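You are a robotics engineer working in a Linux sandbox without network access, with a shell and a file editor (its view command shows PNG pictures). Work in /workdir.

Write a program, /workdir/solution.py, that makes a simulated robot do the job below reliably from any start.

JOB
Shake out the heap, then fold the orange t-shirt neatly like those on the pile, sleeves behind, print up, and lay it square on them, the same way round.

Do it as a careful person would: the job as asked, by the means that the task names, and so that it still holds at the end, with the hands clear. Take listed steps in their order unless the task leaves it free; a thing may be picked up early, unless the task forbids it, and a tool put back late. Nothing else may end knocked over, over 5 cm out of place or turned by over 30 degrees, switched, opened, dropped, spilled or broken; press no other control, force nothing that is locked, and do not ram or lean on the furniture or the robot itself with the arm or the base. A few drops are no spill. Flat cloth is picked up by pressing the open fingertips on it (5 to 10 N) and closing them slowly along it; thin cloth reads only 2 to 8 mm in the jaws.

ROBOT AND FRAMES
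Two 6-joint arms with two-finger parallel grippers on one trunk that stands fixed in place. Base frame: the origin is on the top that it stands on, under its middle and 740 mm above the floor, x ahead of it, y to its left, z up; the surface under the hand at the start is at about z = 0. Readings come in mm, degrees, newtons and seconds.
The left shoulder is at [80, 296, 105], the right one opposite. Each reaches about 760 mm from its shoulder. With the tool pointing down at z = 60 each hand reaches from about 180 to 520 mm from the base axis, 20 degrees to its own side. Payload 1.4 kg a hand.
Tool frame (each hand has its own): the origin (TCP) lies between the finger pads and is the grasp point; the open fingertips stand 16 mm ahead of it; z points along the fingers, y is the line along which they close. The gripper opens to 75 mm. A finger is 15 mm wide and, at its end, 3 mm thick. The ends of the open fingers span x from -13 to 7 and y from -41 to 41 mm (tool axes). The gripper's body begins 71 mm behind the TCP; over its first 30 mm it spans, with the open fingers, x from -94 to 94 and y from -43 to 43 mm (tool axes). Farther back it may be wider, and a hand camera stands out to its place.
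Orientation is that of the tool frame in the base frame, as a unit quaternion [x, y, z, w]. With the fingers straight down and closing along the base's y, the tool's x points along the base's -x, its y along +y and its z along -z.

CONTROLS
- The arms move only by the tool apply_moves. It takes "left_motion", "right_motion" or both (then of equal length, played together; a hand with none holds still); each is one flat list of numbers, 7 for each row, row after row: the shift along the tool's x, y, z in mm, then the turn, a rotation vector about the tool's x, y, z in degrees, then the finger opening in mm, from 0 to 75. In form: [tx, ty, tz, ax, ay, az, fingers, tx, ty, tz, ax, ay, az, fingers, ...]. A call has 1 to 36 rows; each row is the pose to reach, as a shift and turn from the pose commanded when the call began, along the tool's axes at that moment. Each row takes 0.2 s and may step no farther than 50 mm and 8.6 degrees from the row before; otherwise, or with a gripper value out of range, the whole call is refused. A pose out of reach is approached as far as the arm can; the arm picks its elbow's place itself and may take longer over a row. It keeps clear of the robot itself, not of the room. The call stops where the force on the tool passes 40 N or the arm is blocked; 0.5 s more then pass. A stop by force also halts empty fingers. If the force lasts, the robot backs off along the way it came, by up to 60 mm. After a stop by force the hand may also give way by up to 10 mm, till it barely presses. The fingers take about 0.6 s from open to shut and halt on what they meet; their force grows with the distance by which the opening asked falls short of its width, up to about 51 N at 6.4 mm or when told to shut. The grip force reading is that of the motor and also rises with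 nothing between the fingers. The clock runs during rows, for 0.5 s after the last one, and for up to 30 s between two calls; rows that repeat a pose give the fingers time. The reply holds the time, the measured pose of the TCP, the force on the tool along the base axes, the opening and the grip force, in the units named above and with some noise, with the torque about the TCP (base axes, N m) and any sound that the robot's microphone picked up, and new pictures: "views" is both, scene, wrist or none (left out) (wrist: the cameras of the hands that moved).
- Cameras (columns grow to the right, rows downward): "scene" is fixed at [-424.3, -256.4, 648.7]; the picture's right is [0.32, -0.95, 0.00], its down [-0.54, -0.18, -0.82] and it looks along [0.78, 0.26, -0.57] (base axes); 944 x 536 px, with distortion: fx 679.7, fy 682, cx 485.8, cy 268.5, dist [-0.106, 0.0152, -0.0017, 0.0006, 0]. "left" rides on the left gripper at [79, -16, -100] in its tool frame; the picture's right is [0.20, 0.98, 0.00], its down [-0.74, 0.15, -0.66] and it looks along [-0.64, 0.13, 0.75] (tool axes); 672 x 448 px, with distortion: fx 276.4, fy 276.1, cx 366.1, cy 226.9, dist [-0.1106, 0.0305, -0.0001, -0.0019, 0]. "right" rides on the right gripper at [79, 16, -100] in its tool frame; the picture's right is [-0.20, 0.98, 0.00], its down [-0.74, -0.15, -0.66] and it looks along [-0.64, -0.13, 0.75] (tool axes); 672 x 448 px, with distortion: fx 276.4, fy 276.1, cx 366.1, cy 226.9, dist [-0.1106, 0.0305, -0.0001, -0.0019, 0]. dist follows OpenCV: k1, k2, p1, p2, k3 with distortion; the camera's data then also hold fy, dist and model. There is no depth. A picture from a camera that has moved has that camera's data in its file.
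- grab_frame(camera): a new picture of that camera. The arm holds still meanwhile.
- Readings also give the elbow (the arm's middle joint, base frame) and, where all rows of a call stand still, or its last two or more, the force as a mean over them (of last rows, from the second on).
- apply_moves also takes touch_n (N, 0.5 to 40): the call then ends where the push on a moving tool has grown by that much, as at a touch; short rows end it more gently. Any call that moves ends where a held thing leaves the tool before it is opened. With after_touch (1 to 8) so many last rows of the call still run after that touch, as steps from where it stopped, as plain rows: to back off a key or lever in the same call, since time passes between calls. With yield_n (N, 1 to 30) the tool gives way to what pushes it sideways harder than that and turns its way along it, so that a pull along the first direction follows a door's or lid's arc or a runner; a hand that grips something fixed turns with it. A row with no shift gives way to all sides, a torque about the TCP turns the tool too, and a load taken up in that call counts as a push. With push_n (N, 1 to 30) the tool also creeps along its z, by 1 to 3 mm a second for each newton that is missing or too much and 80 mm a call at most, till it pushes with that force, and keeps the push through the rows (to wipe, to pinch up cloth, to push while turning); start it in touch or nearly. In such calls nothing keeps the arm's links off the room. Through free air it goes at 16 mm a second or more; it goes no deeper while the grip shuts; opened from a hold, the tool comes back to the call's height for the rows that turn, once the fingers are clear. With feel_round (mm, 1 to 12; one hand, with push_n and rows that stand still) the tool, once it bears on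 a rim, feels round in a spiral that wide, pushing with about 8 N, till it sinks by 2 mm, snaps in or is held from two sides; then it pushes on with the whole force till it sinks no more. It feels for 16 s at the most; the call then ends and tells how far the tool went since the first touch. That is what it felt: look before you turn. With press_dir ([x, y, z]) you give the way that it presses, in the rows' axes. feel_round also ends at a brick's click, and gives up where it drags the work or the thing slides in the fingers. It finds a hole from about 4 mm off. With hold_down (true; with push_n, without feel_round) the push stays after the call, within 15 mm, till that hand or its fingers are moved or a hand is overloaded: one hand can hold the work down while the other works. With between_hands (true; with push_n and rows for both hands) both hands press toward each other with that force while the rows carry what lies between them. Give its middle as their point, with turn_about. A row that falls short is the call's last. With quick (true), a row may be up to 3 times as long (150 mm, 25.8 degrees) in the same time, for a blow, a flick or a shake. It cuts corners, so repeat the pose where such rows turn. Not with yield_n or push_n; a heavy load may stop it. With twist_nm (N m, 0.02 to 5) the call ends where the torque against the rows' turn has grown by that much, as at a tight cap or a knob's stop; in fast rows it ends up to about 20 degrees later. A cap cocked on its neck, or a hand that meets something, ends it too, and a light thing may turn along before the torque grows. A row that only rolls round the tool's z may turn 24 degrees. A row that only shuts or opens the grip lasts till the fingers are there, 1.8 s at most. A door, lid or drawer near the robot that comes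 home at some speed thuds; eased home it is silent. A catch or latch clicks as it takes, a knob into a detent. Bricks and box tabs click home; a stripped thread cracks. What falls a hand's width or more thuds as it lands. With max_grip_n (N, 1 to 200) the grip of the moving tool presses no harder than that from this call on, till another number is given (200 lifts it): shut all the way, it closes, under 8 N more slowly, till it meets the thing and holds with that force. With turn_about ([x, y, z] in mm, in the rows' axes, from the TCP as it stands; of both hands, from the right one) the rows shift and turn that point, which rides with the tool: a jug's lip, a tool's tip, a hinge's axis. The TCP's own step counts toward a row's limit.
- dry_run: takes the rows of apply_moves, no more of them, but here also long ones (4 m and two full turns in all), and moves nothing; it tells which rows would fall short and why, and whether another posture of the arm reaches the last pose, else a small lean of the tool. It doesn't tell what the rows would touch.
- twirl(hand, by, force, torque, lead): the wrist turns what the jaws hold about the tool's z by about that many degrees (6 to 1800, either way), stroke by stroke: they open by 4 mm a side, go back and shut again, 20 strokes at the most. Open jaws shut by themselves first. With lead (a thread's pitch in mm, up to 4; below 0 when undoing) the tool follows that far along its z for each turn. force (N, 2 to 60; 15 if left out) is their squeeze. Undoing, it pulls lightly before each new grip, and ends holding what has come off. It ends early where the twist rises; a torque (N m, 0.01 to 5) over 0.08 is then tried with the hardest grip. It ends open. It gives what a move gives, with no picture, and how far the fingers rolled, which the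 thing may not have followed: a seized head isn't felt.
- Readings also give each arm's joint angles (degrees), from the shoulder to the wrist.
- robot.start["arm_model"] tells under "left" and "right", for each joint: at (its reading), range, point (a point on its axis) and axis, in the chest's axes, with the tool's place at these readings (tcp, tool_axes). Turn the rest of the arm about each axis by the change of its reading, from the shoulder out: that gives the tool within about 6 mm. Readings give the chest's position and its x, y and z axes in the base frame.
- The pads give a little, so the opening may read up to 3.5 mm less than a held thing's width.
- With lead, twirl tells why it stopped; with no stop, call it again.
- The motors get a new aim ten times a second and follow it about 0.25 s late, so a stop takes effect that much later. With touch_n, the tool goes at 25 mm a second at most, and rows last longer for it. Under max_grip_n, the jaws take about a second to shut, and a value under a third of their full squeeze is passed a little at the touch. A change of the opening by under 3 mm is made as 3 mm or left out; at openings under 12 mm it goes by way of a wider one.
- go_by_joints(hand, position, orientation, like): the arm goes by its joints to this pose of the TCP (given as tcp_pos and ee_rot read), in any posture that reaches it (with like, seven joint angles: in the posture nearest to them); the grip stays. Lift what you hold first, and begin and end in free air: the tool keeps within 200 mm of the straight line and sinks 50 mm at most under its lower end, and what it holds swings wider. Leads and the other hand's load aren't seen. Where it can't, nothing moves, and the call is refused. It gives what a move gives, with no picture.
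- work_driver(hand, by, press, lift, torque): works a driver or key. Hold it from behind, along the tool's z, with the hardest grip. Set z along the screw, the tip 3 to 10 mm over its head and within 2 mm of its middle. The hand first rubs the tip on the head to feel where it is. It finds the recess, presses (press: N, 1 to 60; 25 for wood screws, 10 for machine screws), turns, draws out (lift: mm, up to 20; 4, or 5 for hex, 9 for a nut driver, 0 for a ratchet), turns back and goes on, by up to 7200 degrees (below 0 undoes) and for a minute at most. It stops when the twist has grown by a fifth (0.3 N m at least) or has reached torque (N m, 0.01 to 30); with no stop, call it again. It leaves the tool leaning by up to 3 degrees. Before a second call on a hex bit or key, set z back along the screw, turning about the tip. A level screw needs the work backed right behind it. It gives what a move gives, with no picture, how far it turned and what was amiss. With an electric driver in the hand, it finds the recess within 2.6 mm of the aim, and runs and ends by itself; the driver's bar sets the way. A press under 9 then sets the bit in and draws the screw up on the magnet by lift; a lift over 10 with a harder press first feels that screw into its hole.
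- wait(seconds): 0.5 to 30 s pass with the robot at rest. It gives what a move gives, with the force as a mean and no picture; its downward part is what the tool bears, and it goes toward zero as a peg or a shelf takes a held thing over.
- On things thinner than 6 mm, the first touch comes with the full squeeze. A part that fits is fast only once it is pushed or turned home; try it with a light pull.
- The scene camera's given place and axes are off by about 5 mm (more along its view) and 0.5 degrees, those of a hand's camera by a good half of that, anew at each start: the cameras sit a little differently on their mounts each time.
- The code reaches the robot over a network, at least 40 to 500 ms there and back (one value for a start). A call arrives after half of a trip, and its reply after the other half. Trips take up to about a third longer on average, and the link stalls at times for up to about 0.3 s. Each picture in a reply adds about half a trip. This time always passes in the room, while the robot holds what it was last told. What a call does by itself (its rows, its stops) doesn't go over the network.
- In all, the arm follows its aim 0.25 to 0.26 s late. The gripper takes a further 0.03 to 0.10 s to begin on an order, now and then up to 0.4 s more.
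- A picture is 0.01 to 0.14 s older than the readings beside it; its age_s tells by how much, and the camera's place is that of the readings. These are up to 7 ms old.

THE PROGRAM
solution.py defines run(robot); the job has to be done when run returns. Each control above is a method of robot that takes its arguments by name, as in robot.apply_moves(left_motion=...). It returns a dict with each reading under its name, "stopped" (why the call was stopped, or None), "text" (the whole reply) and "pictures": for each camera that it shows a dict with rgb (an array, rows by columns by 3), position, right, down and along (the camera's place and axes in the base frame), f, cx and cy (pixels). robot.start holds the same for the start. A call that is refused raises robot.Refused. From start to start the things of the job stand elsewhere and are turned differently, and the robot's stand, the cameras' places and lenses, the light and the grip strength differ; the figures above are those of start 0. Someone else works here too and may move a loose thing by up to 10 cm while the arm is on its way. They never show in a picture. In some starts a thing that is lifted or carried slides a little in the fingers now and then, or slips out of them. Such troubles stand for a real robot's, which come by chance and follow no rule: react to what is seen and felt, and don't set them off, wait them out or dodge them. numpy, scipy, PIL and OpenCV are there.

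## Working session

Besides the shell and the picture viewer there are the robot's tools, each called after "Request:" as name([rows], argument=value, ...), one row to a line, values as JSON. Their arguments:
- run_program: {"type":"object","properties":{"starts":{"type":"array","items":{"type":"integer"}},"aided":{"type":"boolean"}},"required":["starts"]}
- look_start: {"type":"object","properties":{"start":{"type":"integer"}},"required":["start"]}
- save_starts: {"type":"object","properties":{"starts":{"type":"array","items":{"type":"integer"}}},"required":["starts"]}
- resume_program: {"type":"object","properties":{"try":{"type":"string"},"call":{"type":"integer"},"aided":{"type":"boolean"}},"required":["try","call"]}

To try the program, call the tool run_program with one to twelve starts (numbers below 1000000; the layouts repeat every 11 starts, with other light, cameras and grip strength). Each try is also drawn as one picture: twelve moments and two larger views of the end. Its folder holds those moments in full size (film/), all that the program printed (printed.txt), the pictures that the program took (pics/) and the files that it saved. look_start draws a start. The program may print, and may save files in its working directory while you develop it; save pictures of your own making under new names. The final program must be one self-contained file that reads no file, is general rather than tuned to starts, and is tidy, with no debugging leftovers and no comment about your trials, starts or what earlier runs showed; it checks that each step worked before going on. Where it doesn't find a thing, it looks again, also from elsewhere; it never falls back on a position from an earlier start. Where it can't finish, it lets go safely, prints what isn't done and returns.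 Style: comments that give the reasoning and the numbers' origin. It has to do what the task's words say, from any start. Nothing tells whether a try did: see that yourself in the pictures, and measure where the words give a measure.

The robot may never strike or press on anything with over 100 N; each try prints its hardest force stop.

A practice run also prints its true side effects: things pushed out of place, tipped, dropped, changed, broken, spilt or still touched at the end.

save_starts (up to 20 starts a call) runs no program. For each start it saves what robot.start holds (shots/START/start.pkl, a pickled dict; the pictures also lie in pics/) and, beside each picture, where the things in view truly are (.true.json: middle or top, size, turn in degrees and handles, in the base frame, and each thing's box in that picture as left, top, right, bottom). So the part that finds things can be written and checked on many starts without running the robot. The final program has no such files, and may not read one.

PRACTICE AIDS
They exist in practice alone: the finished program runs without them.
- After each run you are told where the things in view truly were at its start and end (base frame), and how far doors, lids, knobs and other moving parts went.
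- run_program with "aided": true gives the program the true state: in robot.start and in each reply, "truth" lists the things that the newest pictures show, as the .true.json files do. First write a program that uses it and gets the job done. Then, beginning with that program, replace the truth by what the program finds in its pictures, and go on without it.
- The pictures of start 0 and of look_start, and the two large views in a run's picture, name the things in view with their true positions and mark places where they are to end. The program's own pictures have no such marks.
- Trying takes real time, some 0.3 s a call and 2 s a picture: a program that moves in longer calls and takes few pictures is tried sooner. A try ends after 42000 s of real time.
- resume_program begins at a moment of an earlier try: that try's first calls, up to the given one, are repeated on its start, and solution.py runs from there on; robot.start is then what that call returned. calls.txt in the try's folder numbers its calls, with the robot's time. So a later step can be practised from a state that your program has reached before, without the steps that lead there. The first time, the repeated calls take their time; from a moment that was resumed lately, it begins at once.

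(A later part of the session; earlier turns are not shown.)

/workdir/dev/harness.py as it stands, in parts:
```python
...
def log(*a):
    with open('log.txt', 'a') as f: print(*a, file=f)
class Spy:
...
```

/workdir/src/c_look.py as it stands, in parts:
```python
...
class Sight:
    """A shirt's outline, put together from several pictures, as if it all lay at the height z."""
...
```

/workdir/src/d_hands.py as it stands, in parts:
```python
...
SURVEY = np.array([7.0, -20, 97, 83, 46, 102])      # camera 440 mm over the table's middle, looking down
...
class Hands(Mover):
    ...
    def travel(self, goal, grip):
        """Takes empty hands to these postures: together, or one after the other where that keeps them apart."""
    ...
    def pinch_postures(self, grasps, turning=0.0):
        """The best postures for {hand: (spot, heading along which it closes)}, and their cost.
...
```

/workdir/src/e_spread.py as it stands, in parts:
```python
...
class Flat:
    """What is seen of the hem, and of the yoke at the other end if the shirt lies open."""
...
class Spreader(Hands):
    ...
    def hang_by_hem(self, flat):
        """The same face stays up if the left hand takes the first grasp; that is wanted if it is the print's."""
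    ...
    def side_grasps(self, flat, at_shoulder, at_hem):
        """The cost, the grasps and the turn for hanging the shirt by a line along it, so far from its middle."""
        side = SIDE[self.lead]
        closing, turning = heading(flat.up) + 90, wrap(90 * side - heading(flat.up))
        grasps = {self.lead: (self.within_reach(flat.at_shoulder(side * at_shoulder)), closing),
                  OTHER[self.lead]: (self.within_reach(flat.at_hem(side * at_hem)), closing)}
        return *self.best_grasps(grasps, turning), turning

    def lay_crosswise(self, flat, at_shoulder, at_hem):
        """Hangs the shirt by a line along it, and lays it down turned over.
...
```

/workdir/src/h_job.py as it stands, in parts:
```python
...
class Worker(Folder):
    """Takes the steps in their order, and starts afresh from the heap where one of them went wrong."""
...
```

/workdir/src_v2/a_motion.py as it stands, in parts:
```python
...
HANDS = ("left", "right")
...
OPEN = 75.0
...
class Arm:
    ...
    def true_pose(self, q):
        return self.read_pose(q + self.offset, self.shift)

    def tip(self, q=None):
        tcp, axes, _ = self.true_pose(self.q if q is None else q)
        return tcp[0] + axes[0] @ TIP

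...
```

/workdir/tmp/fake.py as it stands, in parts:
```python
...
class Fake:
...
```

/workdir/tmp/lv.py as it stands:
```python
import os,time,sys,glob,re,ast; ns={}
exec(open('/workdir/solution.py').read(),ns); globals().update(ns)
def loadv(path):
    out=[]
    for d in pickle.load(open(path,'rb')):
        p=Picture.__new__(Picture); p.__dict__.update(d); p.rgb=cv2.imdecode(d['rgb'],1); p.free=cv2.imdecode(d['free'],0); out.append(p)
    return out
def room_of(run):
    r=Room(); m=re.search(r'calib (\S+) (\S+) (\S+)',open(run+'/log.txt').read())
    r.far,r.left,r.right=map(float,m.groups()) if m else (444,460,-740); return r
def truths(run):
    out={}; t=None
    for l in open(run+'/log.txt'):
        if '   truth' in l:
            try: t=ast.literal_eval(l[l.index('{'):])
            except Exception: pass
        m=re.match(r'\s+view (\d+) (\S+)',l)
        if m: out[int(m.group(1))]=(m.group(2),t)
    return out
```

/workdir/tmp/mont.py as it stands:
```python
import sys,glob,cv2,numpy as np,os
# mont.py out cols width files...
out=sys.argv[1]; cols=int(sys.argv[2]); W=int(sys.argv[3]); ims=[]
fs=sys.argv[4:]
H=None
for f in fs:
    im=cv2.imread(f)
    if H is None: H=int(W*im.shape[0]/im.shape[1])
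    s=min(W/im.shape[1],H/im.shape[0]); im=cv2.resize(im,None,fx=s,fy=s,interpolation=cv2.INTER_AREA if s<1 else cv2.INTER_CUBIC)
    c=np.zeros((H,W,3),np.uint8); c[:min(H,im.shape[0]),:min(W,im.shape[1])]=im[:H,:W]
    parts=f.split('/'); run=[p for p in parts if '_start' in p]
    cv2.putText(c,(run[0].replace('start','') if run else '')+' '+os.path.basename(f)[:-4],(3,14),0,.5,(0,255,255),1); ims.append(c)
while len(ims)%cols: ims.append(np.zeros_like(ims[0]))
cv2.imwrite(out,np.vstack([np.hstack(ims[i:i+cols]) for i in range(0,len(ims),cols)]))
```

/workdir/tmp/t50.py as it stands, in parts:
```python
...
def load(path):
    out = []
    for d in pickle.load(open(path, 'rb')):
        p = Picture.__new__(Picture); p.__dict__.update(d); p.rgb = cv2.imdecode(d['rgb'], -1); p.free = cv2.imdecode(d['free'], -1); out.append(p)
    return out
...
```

View /workdir/tmp/m1.jpg

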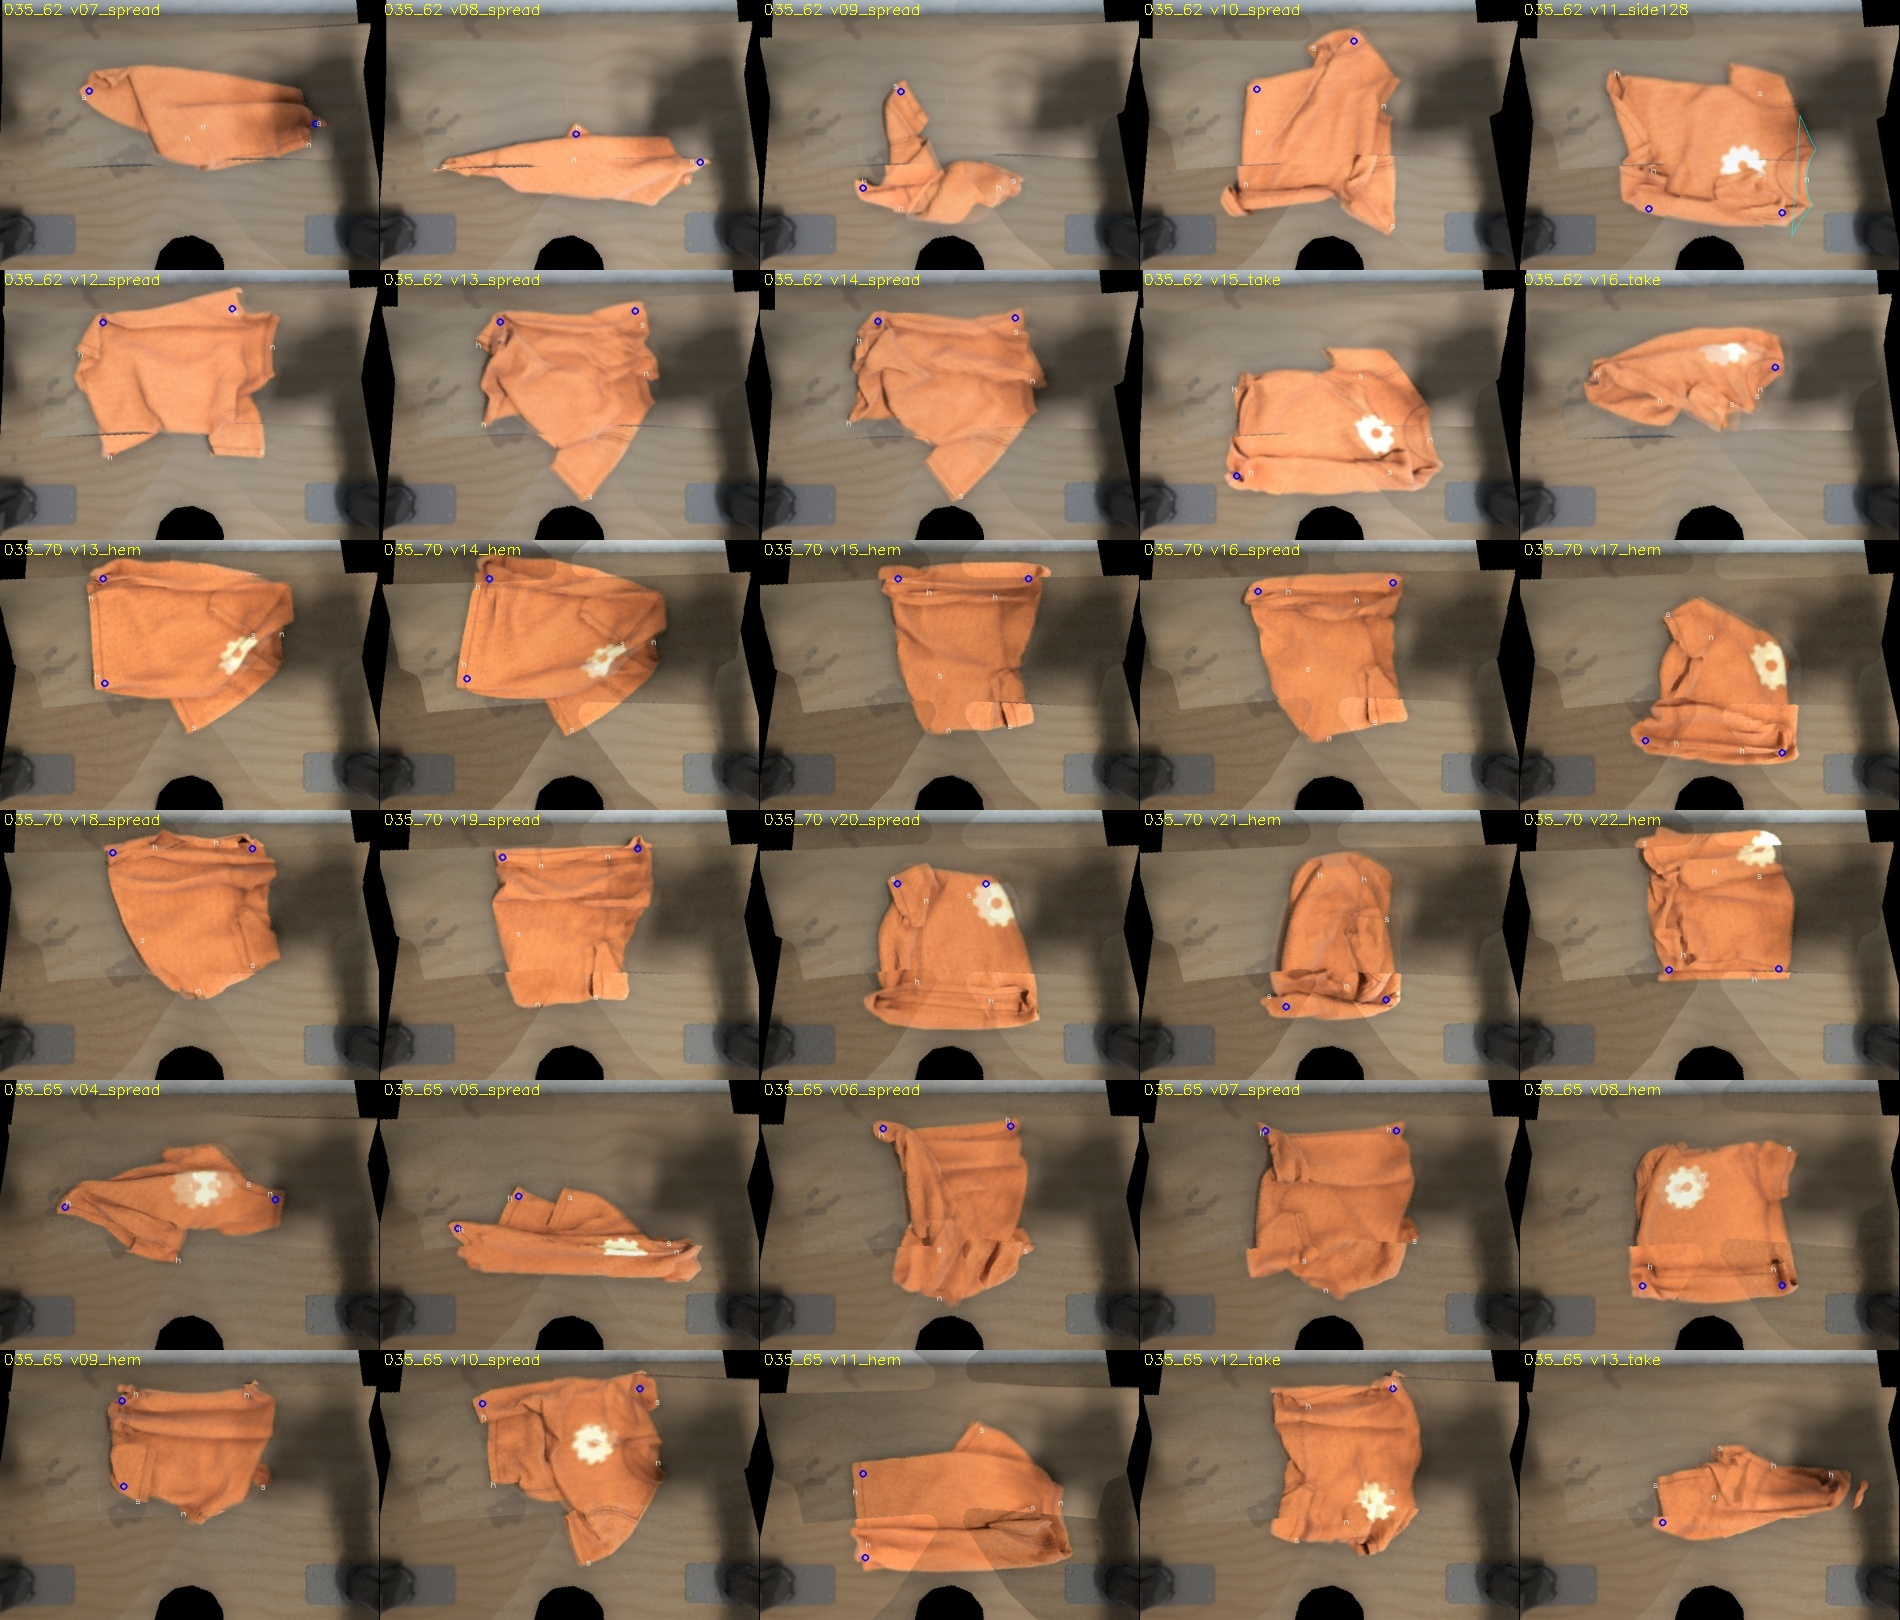

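View /workdir/tmp/m2.jpg

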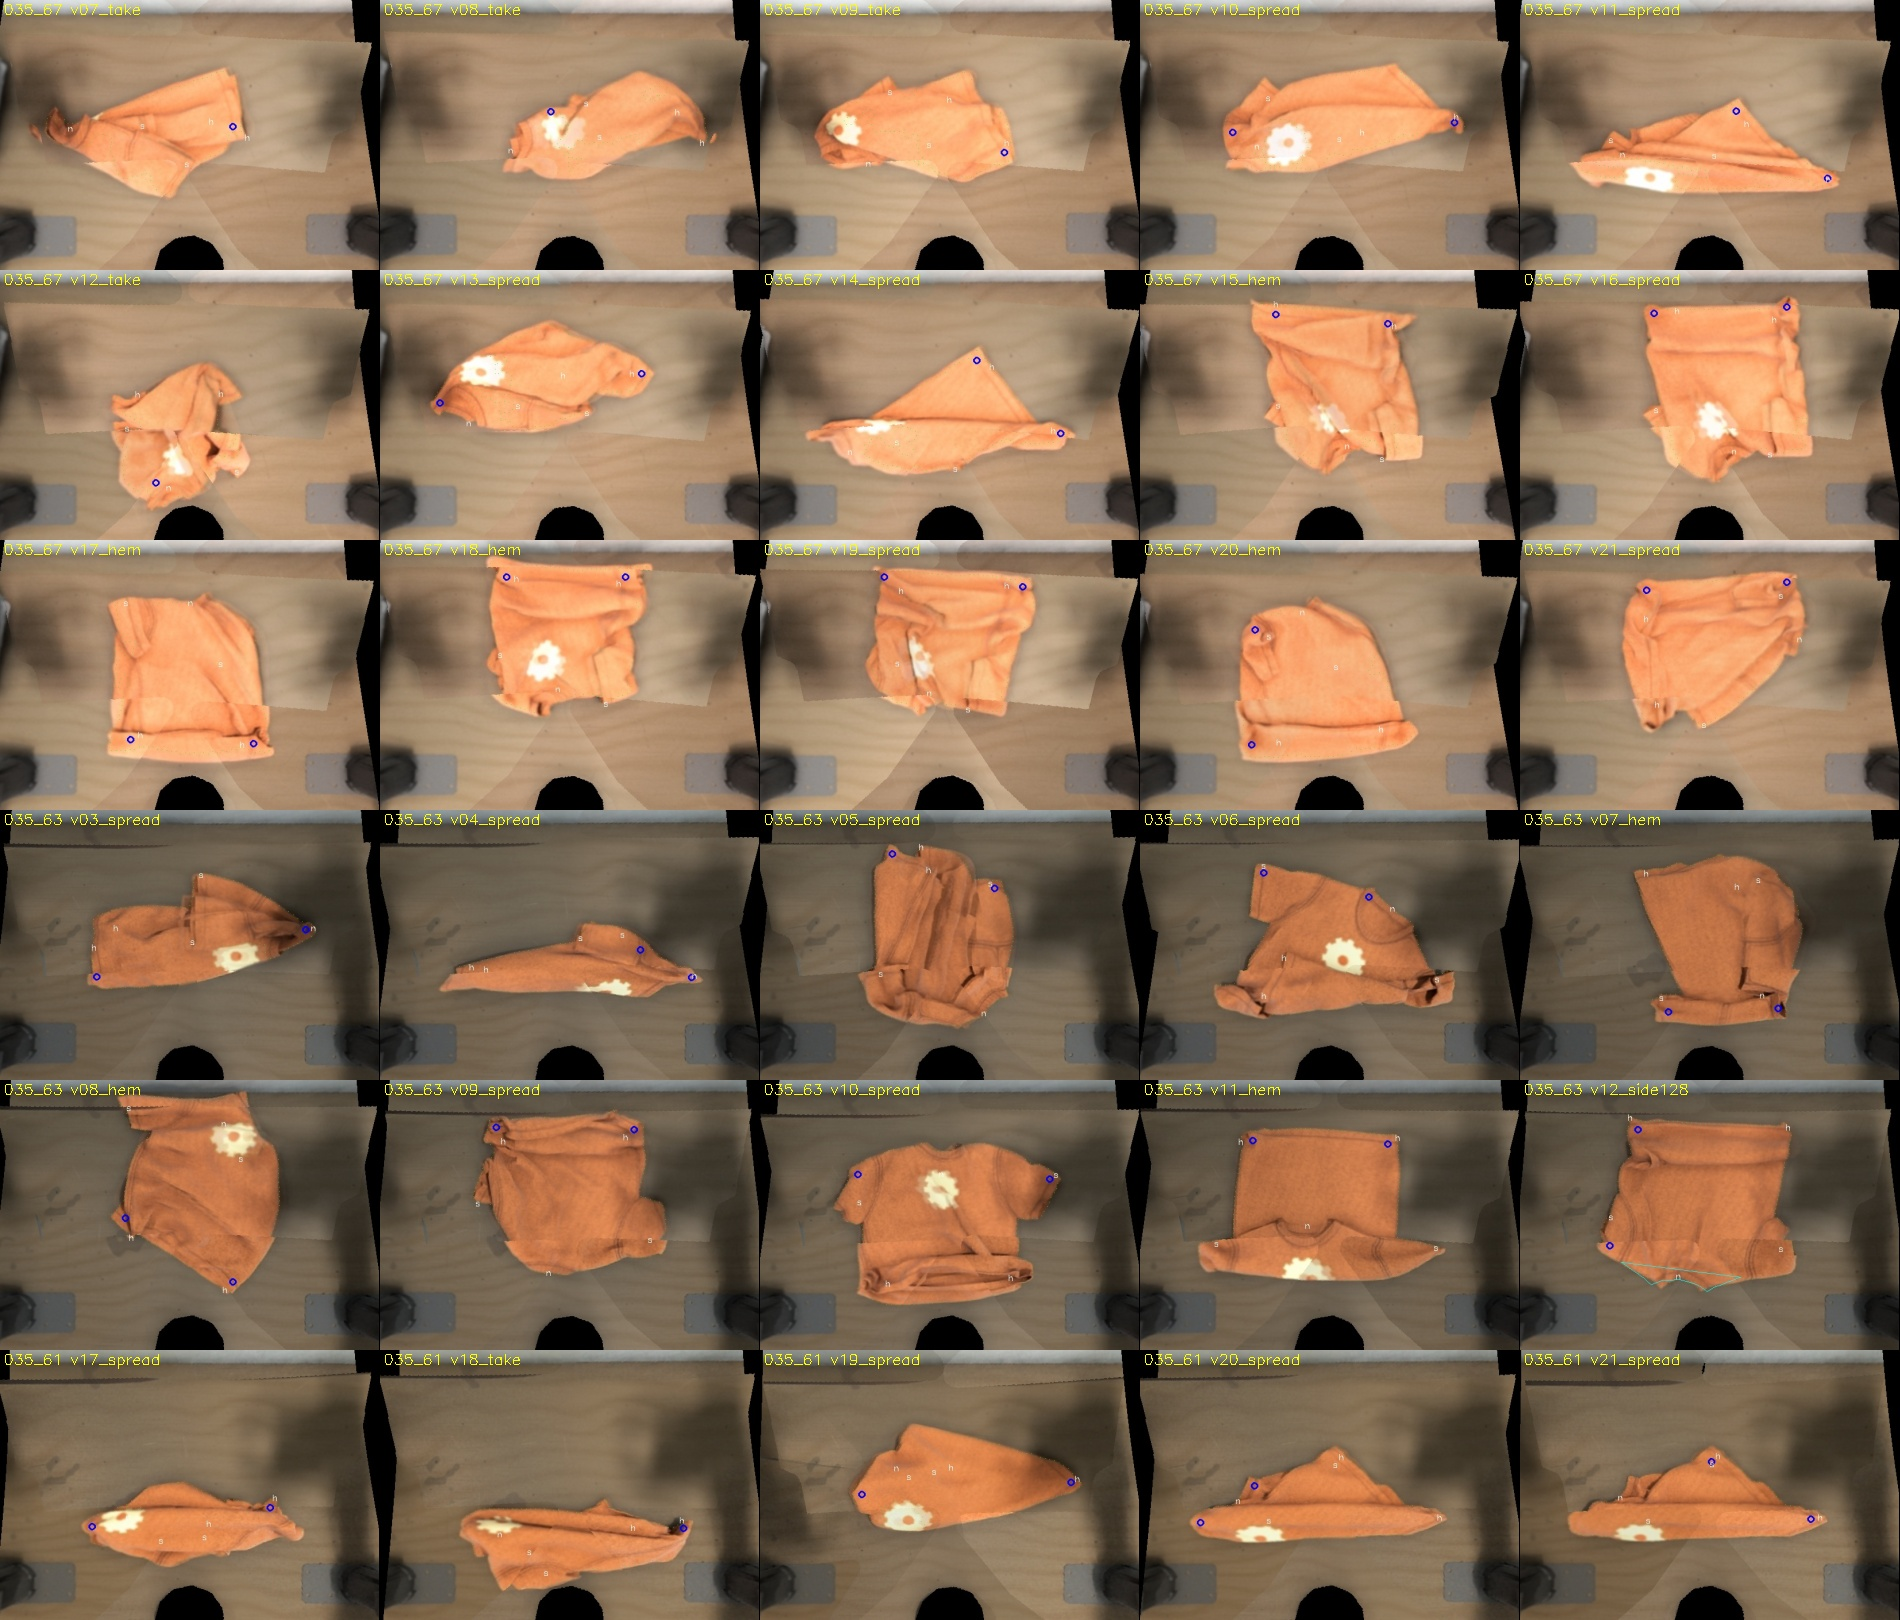

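```bash
cd /workdir/tmp; cat > t81.py <<'E'
from lv import *
from fake import Fake
def worker(run,st):
    f=Fake(ns,0); spy=Spy(f); ns['SPY']=spy; w=Worker(spy)
    room,arms,w.wood,w.eyes,w.lead=pickle.load(open('/workdir/runs/%s/state.pkl'%run,'rb')); w.room.__dict__.update(room); f.room=w.room
    for h in HANDS:
        for k in ('offset','shift','mount_turn','mount_shift'): setattr(w.arms[h],k,arms[h][k])
    for k in ('show','shots','show_box'): ns[k]=lambda *a,**k: None
    ns['log']=lambda *a: None if str(a[0]).startswith('#') else print('   ',*a,flush=True)
    return w,f
if __name__=='__main__':
    w,f=worker('035_start70',70)
    print({h:w.arms[h].offset for h in HANDS})
    for v in (7,9):
        s=Sight(loadv('/workdir/runs/035_start70/v%02d.pkl'%v),w.room); fl=Flat(s)
        c,g,t=w.side_grasps(fl,128,128); q,c=w.pinch_postures(g,t); print(g,c,q)
        for kind in ('read_pose','true_pose'):
            B={h:getattr(w.arms[h],kind)(q[h])[2][0] for h in HANDS}; r=w.arms['left'].radii
            d=np.linalg.norm(B['left'][:,None]-B['right'],axis=-1)-r[:,None]-r
            print(kind,[(int(i),int(j),round(d[i,j])) for i,j in zip(*np.unravel_index(np.argsort(d,axis=None)[:6],d.shape))])
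        print({h:w.arms[h].true_pose(q[h])[2][0].round() for h in HANDS})
E
python3 t81.py; ls ../runs/035_start70/film ../runs/035_start67/film; cat ../runs/035_start67/printed.txt | head
```

```text
{'left': array([-0. , -0.1, -0.2, -0.8,  0.9,  2.8]), 'right': array([-0. , -0.2, -0.1,  0.7, -0. , -1.2])}
      flat: yoke -2.6 print 0 up False length 315
{'right': (array([169.7, 148.8]), 269.0), 'left': (array([396.2, 122.4]), 269.0)} 58.82718208023411 {'left': array([ 31.9,  12. , 120.3,  20.9, 103.6,  23.2]), 'right': array([ 76.9,  42.7,  69.8,  63.1, 103.4,  83.8])}
read_pose [(1, 9, 31), (6, 8, 31), (17, 13, 31), (17, 12, 33), (7, 8, 36), (0, 9, 38)]
true_pose [(6, 8, 27), (17, 13, 27), (7, 8, 30), (17, 12, 35), (1, 9, 36), (0, 9, 44)]
{'left': array([[ 84., 283., 168.],
       [ 95., 276., 233.],
       [107., 269., 297.],
       [119., 262., 362.],
       [141., 248., 411.],
       [182., 222., 369.],
       [224., 196., 327.],
       [266., 170., 285.],
       [307., 144., 243.],
       [385.,  96., 207.],
       [341., 126., 172.],
       [364., 125., 134.],
       [409., 155., 110.],
       [407.,  91., 110.],
       [367., 149.,  73.],
       [365.,  99.,  73.],
       [303., 127.,  91.],
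       [258., 128.,  58.],
       [381., 145.,  26.],
       [380., 101.,  26.]]), 'right': array([[  77., -236.,  152.],
       [  87., -193.,  200.],
       [  97., -149.,  249.],
       [ 107., -106.,  298.],
       [ 109.,  -98.,  352.],
       [ 123.,  -39.,  329.],
       [ 137.,   19.,  306.],
       [ 150.,   78.,  283.],
       [ 164.,  137.,  260.],
       [ 180.,  205.,  191.],
       [ 168.,  142.,  181.],
       [ 179.,  142.,  137.],
       [ 216.,  172.,  103.],
       [ 210.,  108.,  100.],
       [ 165.,  171.,   79.],
       [ 160.,  122.,   78.],
       [ 107.,  151.,  114.],
       [  56.,  157.,   96.],
       [ 165.,  170.,   30.],
       [ 160.,  126.,   28.]])}
      flat: yoke -2.3 print 0 up False length 317
{'right': (array([169.4, 148.7]), 268.0), 'left': (array([403. , 117.2]), 268.0)} 76.73528607589512 {'left': array([ 32.7,  12.1, 121.4,  17.4, 105.5,  25.6]), 'right': array([ 77. ,  41.5,  71.9,  60.9, 103.6,  82.3])}
read_pose [(1, 9, 31), (6, 8, 31), (7, 8, 35), (17, 13, 35), (0, 9, 39), (17, 12, 45)]
true_pose [(6, 8, 27), (7, 8, 29), (17, 13, 32), (1, 9, 36), (0, 9, 45), (7, 9, 45)]
{'left': array([[ 84., 283., 168.],
       [ 95., 275., 233.],
       [107., 268., 297.],
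       [118., 260., 362.],
       [141., 246., 410.],
       [182., 220., 367.],
       [222., 194., 324.],
       [263., 168., 281.],
       [303., 142., 238.],
       [382.,  92., 207.],
       [339., 122., 169.],
       [364., 121., 132.],
       [409., 152., 110.],
       [409.,  88., 111.],
       [369., 144.,  71.],
       [369.,  94.,  72.],
       [305., 120.,  86.],
       [262., 119.,  51.],
       [386., 140.,  24.],
       [386.,  96.,  25.]]), 'right': array([[  76., -237.,  153.],
       [  86., -195.,  202.],
       [  96., -152.,  252.],
       [ 106., -110.,  301.],
       [ 108., -101.,  356.],
       [ 121.,  -43.,  332.],
       [ 135.,   16.,  308.],
       [ 149.,   74.,  284.],
       [ 162.,  132.,  260.],
       [ 178.,  202.,  192.],
       [ 166.,  139.,  181.],
       [ 177.,  141.,  137.],
       [ 215.,  172.,  103.],
       [ 210.,  108.,  100.],
       [ 164.,  170.,   80.],
       [ 160.,  120.,   77.],
       [ 106.,  147.,  114.],
       [  54.,  152.,   95.],
       [ 164.,  169.,   30.],
       [ 160.,  126.,   28.]])}
../runs/035_start67/film:
00_0s.png
01_23s.png
02_53s.png
03_81s.png
04_115s.png
05_165s.png
06_228s.png
07_287s.png
08_364s.png
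09_455s.png
10_602s.png
11_714s.png

../runs/035_start70/film:
00_0s.png
01_23s.png
02_55s.png
03_97s.png
04_126s.png
05_159s.png
06_198s.png
07_249s.png
08_313s.png
09_440s.png
10_554s.png
11_678s.png
SystemError: wall limit
```

```bash
cd /workdir/runs; python3 ../tmp/mont.py /workdir/tmp/m1.jpg 2 944 035_start70/film/06_198s.png 035_start67/film/08_364s.png; grep -h "^#145" 035_start67/log.txt; cd /workdir; python3 - <<'E'
import re,glob
# all calls in which both hands read opposed side forces in free air
for f in sorted(glob.glob('runs/03[15]_*/log.txt')+glob.glob('runs/029_*/log.txt')):
    for l in open(f):
        m=re.findall(r'\| ([lr]) \[([^\]]*)\] F\[([^\]]*)\] o([\d.]+)',l)
        if len(m)==2:
            P=[[float(x) for x in k[1].split()] for k in m]; F=[[float(x) for x in k[2].split()] for k in m]
            if min(P[0][2],P[1][2])>48 and min(float(k[3]) for k in m)>15 and max((a[0]**2+a[1]**2+a[2]**2)**.5 for a in F)>7: print(f[5:16],l.strip()[:200])
        if 'blocked' in l and l.startswith('#'): print(f[5:16],l.strip()[:300])
E
```

```text
#145 apply 36 rows t=350.4 wall=3450 stopped in row 10 (right hand): the arm was blocked (forearm on the robot's body); the commanded pose is now the measured one | l [151. 125. 378.] F[-1. -1. -2.] o2.8 g50 | r [159. -70. 374.] F[ 0.  0. -1.] o4.0 g14
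029_start4/ #218 apply 17 rows t=536.1 wall=5144  | l [352. 164.  56.] F[-5.  6. -1.] o27.7 g0 | r [182. 113.  79.] F[ 3. -8.  1.] o27.7 g0
031_start39 #73 apply 23 rows t=178.4 wall=2273  | l [372. 167.  61.] F[-2.  8. -1.] o33.3 g0 | r [208. 134.  70.] F[ 2. -9.  1.] o34.6 g0
031_start39 #166 apply 22 rows t=414.4 wall=4895  | l [363. 161.  62.] F[ 1.  8. -0.] o35.2 g0 | r [168.  99.  69.] F[ -1. -10.  -1.] o33.3 g0
035_start67 #145 apply 36 rows t=350.4 wall=3450 stopped in row 10 (right hand): the arm was blocked (forearm on the robot's body); the commanded pose is now the measured one | l [151. 125. 378.] F[-1. -1. -2.] o2.8 g50 | r [159. -70. 374.] F[ 0.  0. -1.] o4.0 g14
035_start70 #84 apply 23 rows t=193.9 wall=2696  | l [366. 155.  59.] F[-3. 10. -1.] o33.2 g0 | r [176. 108.  75.] F[  2. -11.   0.] o35.2 g0
035_start70 #92 apply 21 rows t=215.2 wall=2849  | l [363. 155.  58.] F[-3. 12. -4.] o33.6 g0 | r [174. 106.  77.] F[  2. -13.   1.] o35.6 g0
035_start70 #148 apply 20 rows t=341.7 wall=4123  | l [381. 177.  64.] F[-3. 12. -1.] o36.0 g0 | r [222. 101.  71.] F[  1. -14.   1.] o36.0 g0
035_start70 #156 apply 22 rows t=363.7 wall=4341  | l [383. 164.  59.] F[-3.  8. -3.] o36.8 g0 | r [224. 147.  71.] F[ -0. -10.   1.] o35.2 g0
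```

View /workdir/tmp/m1.jpg

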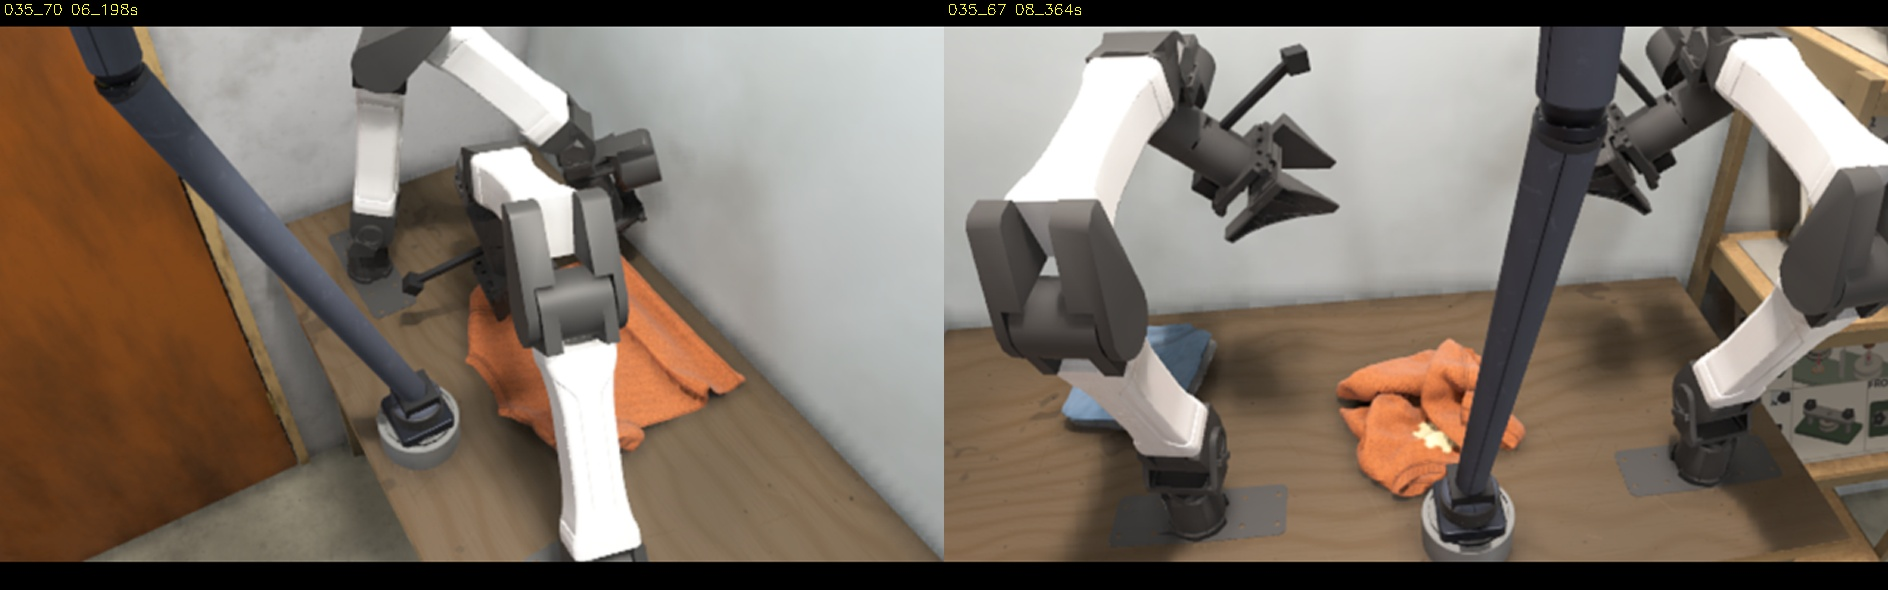

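```bash
cd /workdir/tmp; cat > t82.py <<'E'
from t81 import *
w,f=worker('035_start70',70)
orig=w.play
def play(rows,options):
    q={h:w.arms[h].q for h in HANDS}; r=w.arms['left'].radii
    for k,row in enumerate(rows):
        q={**q,**{h:row[h][0] for h in row}}
        B={h:w.arms[h].true_pose(q[h])[2][0] for h in HANDS}
        d=np.linalg.norm(B['left'][:,None]-B['right'],axis=-1)-r[:,None]-r; i,j=np.unravel_index(d.argmin(),d.shape)
        if V: print(k,i,j,round(d[i,j]),*[w.arms[h].tip(q[h]).round() for h in HANDS],'cam',B['left'][17].round(),q['left'].round(),q['right'].round())
    return orig(rows,options)
w.play=play
for v in (7,13):
    V=0; w.travel(dict.fromkeys(HANDS,SURVEY),OPEN); V=1
    s=Sight(loadv('/workdir/runs/035_start70/v%02d.pkl'%v),w.room); fl=Flat(s)
    def stop(*a): raise KeyError
    w.press=stop
    try: w.lay_crosswise(fl,128,128) if v==7 else w.hang_by_hem(fl)
    except KeyError: pass
E
python3 t82.py
```

```text
  crowd left row 0 of 15 11 idx 9 [299. 236. 109.]
  crowd right row 0 of 15 9 idx 9 [ 298. -237.  113.]
      flat: yoke -2.6 print 0 up False length 315
    cost 58.82718208023411
0 19 18 224 [274. 120. 284.] [ 267. -105.  289.] cam [235. 135. 428.] [  9. -18.  98.  80.  50.  97.] [ 12. -16.  95.  82.  50. 101.]
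1 17 17 197 [284. 118. 266.] [272. -91. 276.] cam [234. 126. 407.] [ 10. -16.  99.  76.  54.  92.] [ 16. -12.  93.  81.  54. 100.]
2 17 17 167 [293. 117. 248.] [276. -76. 263.] cam [234. 119. 385.] [ 12. -15. 100.  73.  57.  86.] [21. -8. 91. 80. 58. 99.]
3 17 17 139 [303. 117. 230.] [278. -59. 248.] cam [234. 112. 362.] [ 13. -13. 101.  70.  61.  81.] [26. -5. 88. 79. 62. 97.]
4 17 17 112 [313. 116. 212.] [279. -41. 233.] cam [233. 107. 338.] [ 15. -11. 102.  67.  65.  76.] [30. -1. 86. 79. 66. 96.]
5 17 17 88 [322. 116. 194.] [278. -23. 217.] cam [234. 104. 314.] [ 17.  -9. 103.  63.  69.  71.] [35.  3. 84. 78. 70. 95.]
6 17 17 69 [331. 116. 176.] [274.  -3. 201.] cam [234. 102. 289.] [ 18.  -8. 104.  60.  72.  65.] [40.  7. 82. 77. 73. 94.]
7 17 17 56 [340. 116. 159.] [269.  17. 185.] cam [235. 102. 265.] [ 20.  -6. 105.  57.  76.  60.] [45. 11. 80. 76. 77. 93.]
8 17 18 44 [349. 117. 142.] [262.  37. 168.] cam [237. 103. 241.] [ 22.  -4. 106.  54.  80.  55.] [49. 15. 78. 75. 81. 92.]
9 17 14 28 [356. 119. 129.] [253.  55. 148.] cam [239. 112. 221.] [ 22.  -2. 107.  51.  81.  48.] [53. 18. 76. 74. 85. 90.]
10 17 14 28 [357. 122. 123.] [250.  63. 138.] cam [235. 121. 209.] [ 22.  -3. 108.  49.  82.  43.] [54. 21. 74. 74. 85. 89.]
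11 17 14 28 [358. 125. 117.] [247.  71. 128.] cam [233. 132. 197.] [ 22.  -3. 110.  46.  82.  37.] [55. 24. 72. 75. 85. 87.]
12 17 14 27 [359. 129. 106.] [249.  86. 120.] cam [234. 147. 186.] [ 19.  -4. 114.  42.  76.  33.] [58. 30. 64. 81. 88. 96.]
13 17 14 28 [359. 133.  98.] [249. 100. 111.] cam [234. 164. 174.] [ 15.  -4. 118.  37.  69.  29.] [ 60.  37.  56.  86.  90. 104.]
14 17 18 22 [362. 134.  95.] [242. 102. 108.] cam [235. 164. 167.] [ 17.  -4. 118.  37.  73.  27.] [60. 33. 63. 79. 89. 99.]
15 17 18 18 [366. 134.  93.] [233. 103. 104.] cam [237. 165. 161.] [ 18.  -4. 118.  36.  76.  25.] [61. 29. 70. 72. 88. 94.]
16 17 18 19 [370. 135.  91.] [224. 102.  99.] cam [239. 166. 156.] [ 20.  -4. 118.  35.  79.  22.] [61. 25. 78. 66. 87. 88.]
17 17 18 27 [374. 136.  91.] [215. 100.  94.] cam [241. 167. 151.] [ 22.  -4. 117.  34.  83.  20.] [62. 21. 85. 59. 86. 83.]
18 8 9 24 [380. 134.  80.] [203. 112.  87.] cam [247. 165. 141.] [ 22.  -1. 117.  33.  84.  19.] [66. 22. 84. 58. 90. 83.]
19 7 9 26 [386. 132.  68.] [190. 124.  82.] cam [253. 163. 131.] [ 23.   1. 117.  32.  85.  18.] [70. 24. 84. 57. 94. 83.]
20 7 9 11 [391. 128.  63.] [181. 138.  71.] cam [256. 146. 125.] [ 27.   4. 114.  33.  94.  21.] [ 74.  31.  74.  63. 100.  84.]
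21 6 8 28 [396. 123.  60.] [170. 149.  60.] cam [258. 129. 118.] [ 31.   7. 112.  34. 102.  24.] [ 77.  38.  65.  70. 105.  85.]
  crowd left row 14 of 22 8 idx 104 [361. 133.  93.]
  crowd right row 14 of 22 8 idx 105 [241. 104. 108.]
  crowd left row 15 of 22 11 idx 104 [365. 134.  91.]
  crowd right row 15 of 22 11 idx 105 [233. 105. 104.]
  crowd left row 16 of 22 9 idx 104 [369. 135.  90.]
  crowd right row 16 of 22 9 idx 105 [223. 104. 100.]
  crowd left row 20 of 22 16 idx 94 [390. 128.  61.]
  crowd right row 20 of 22 16 idx 96 [179. 140.  71.]
  crowd left row 5 of 19 13 idx 104 [375. 123. 101.]
  crowd right row 5 of 19 13 idx 105 [203.  82. 132.]
0 19 18 225 [274. 121. 283.] [ 269. -107.  286.] cam [234. 135. 426.] [  8. -18.  98.  79.  50.  97.] [ 12. -16.  95.  82.  51. 100.]
1 17 17 196 [285. 121. 264.] [276. -94. 271.] cam [234. 127. 404.] [ 10. -17. 100.  76.  54.  91.] [ 16. -12.  93.  80.  56.  97.]
2 17 17 168 [295. 121. 245.] [282. -81. 255.] cam [233. 120. 381.] [ 11. -15. 101.  72.  58.  86.] [21. -8. 91. 79. 61. 95.]
3 17 17 140 [305. 122. 226.] [287. -66. 238.] cam [233. 115. 356.] [ 13. -14. 103.  68.  62.  80.] [26. -4. 89. 78. 66. 93.]
4 17 17 115 [316. 123. 207.] [291. -49. 222.] cam [233. 111. 331.] [ 14. -12. 104.  65.  66.  75.] [31. -0. 87. 77. 71. 91.]
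5 17 17 93 [326. 124. 189.] [294. -32. 205.] cam [233. 109. 305.] [ 16. -11. 105.  61.  70.  70.] [35.  3. 85. 75. 76. 88.]
6 17 17 74 [335. 126. 171.] [294. -14. 188.] cam [234. 109. 279.] [ 17.  -9. 107.  57.  74.  64.] [40.  7. 82. 74. 81. 86.]
7 17 17 61 [345. 129. 153.] [293.   6. 171.] cam [236. 110. 254.] [ 19.  -8. 108.  54.  78.  59.] [45. 11. 80. 73. 86. 84.]
8 17 17 54 [354. 131. 137.] [290.  26. 154.] cam [238. 112. 229.] [ 20.  -6. 110.  50.  82.  54.] [50. 15. 78. 71. 91. 82.]
9 17 14 39 [364. 134. 121.] [285.  46. 138.] cam [240. 116. 204.] [ 22.  -5. 111.  46.  86.  48.] [54. 19. 76. 70. 96. 79.]
10 17 14 33 [366. 136. 113.] [283.  56. 130.] cam [239. 124. 191.] [ 22.  -4. 112.  44.  87.  43.] [57. 21. 75. 70. 99. 79.]
11 9 9 27 [369. 138. 105.] [281.  66. 123.] cam [239. 131. 179.] [ 23.  -4. 113.  42.  88.  39.] [ 59.  23.  73.  70. 102.  78.]
12 17 14 24 [372. 140. 103.] [278.  73. 117.] cam [241. 136. 175.] [ 24.  -2. 111.  44.  91.  34.] [ 60.  21.  79.  64. 103.  80.]
13 17 14 23 [375. 141. 101.] [273.  78. 111.] cam [244. 142. 172.] [ 25.   0. 109.  45.  94.  29.] [ 62.  18.  84.  58. 104.  82.]
14 17 14 24 [379. 142.  99.] [268.  83. 105.] cam [247. 147. 170.] [ 27.   3. 106.  47.  96.  24.] [ 63.  16.  90.  52. 105.  83.]
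15 17 14 28 [382. 144.  99.] [263.  87. 100.] cam [251. 153. 169.] [ 28.   5. 104.  49.  99.  20.] [ 64.  13.  96.  46. 106.  85.]
16 17 14 26 [385. 147.  94.] [259.  91.  96.] cam [252. 159. 161.] [ 26.   3. 108.  44.  95.  20.] [ 65.  16.  92.  49. 107.  81.]
17 17 14 25 [387. 150.  89.] [254.  95.  91.] cam [253. 165. 153.] [ 23.   0. 112.  39.  92.  20.] [ 67.  20.  88.  52. 109.  76.]
18 17 14 27 [389. 154.  86.] [250.  98.  87.] cam [253. 171. 145.] [ 21.  -2. 116.  35.  88.  20.] [ 68.  23.  83.  56. 110.  71.]
19 17 12 27 [395. 157.  74.] [233. 120.  70.] cam [257. 178. 129.] [ 23.  -1. 118.  31.  92.  15.] [ 73.  27.  82.  54. 116.  69.]
20 7 9 18 [399. 154.  66.] [227. 135.  66.] cam [259. 164. 118.] [ 26.   1. 118.  30.  99.  18.] [ 76.  33.  74.  59. 118.  68.]
21 7 9 26 [403. 151.  60.] [221. 148.  60.] cam [261. 150. 107.] [ 29.   3. 118.  28. 106.  21.] [ 78.  39.  66.  64. 121.  68.]
  crowd left row 20 of 22 9 idx 94 [399. 154.  64.]
  crowd right row 20 of 22 9 idx 96 [226. 137.  66.]
```

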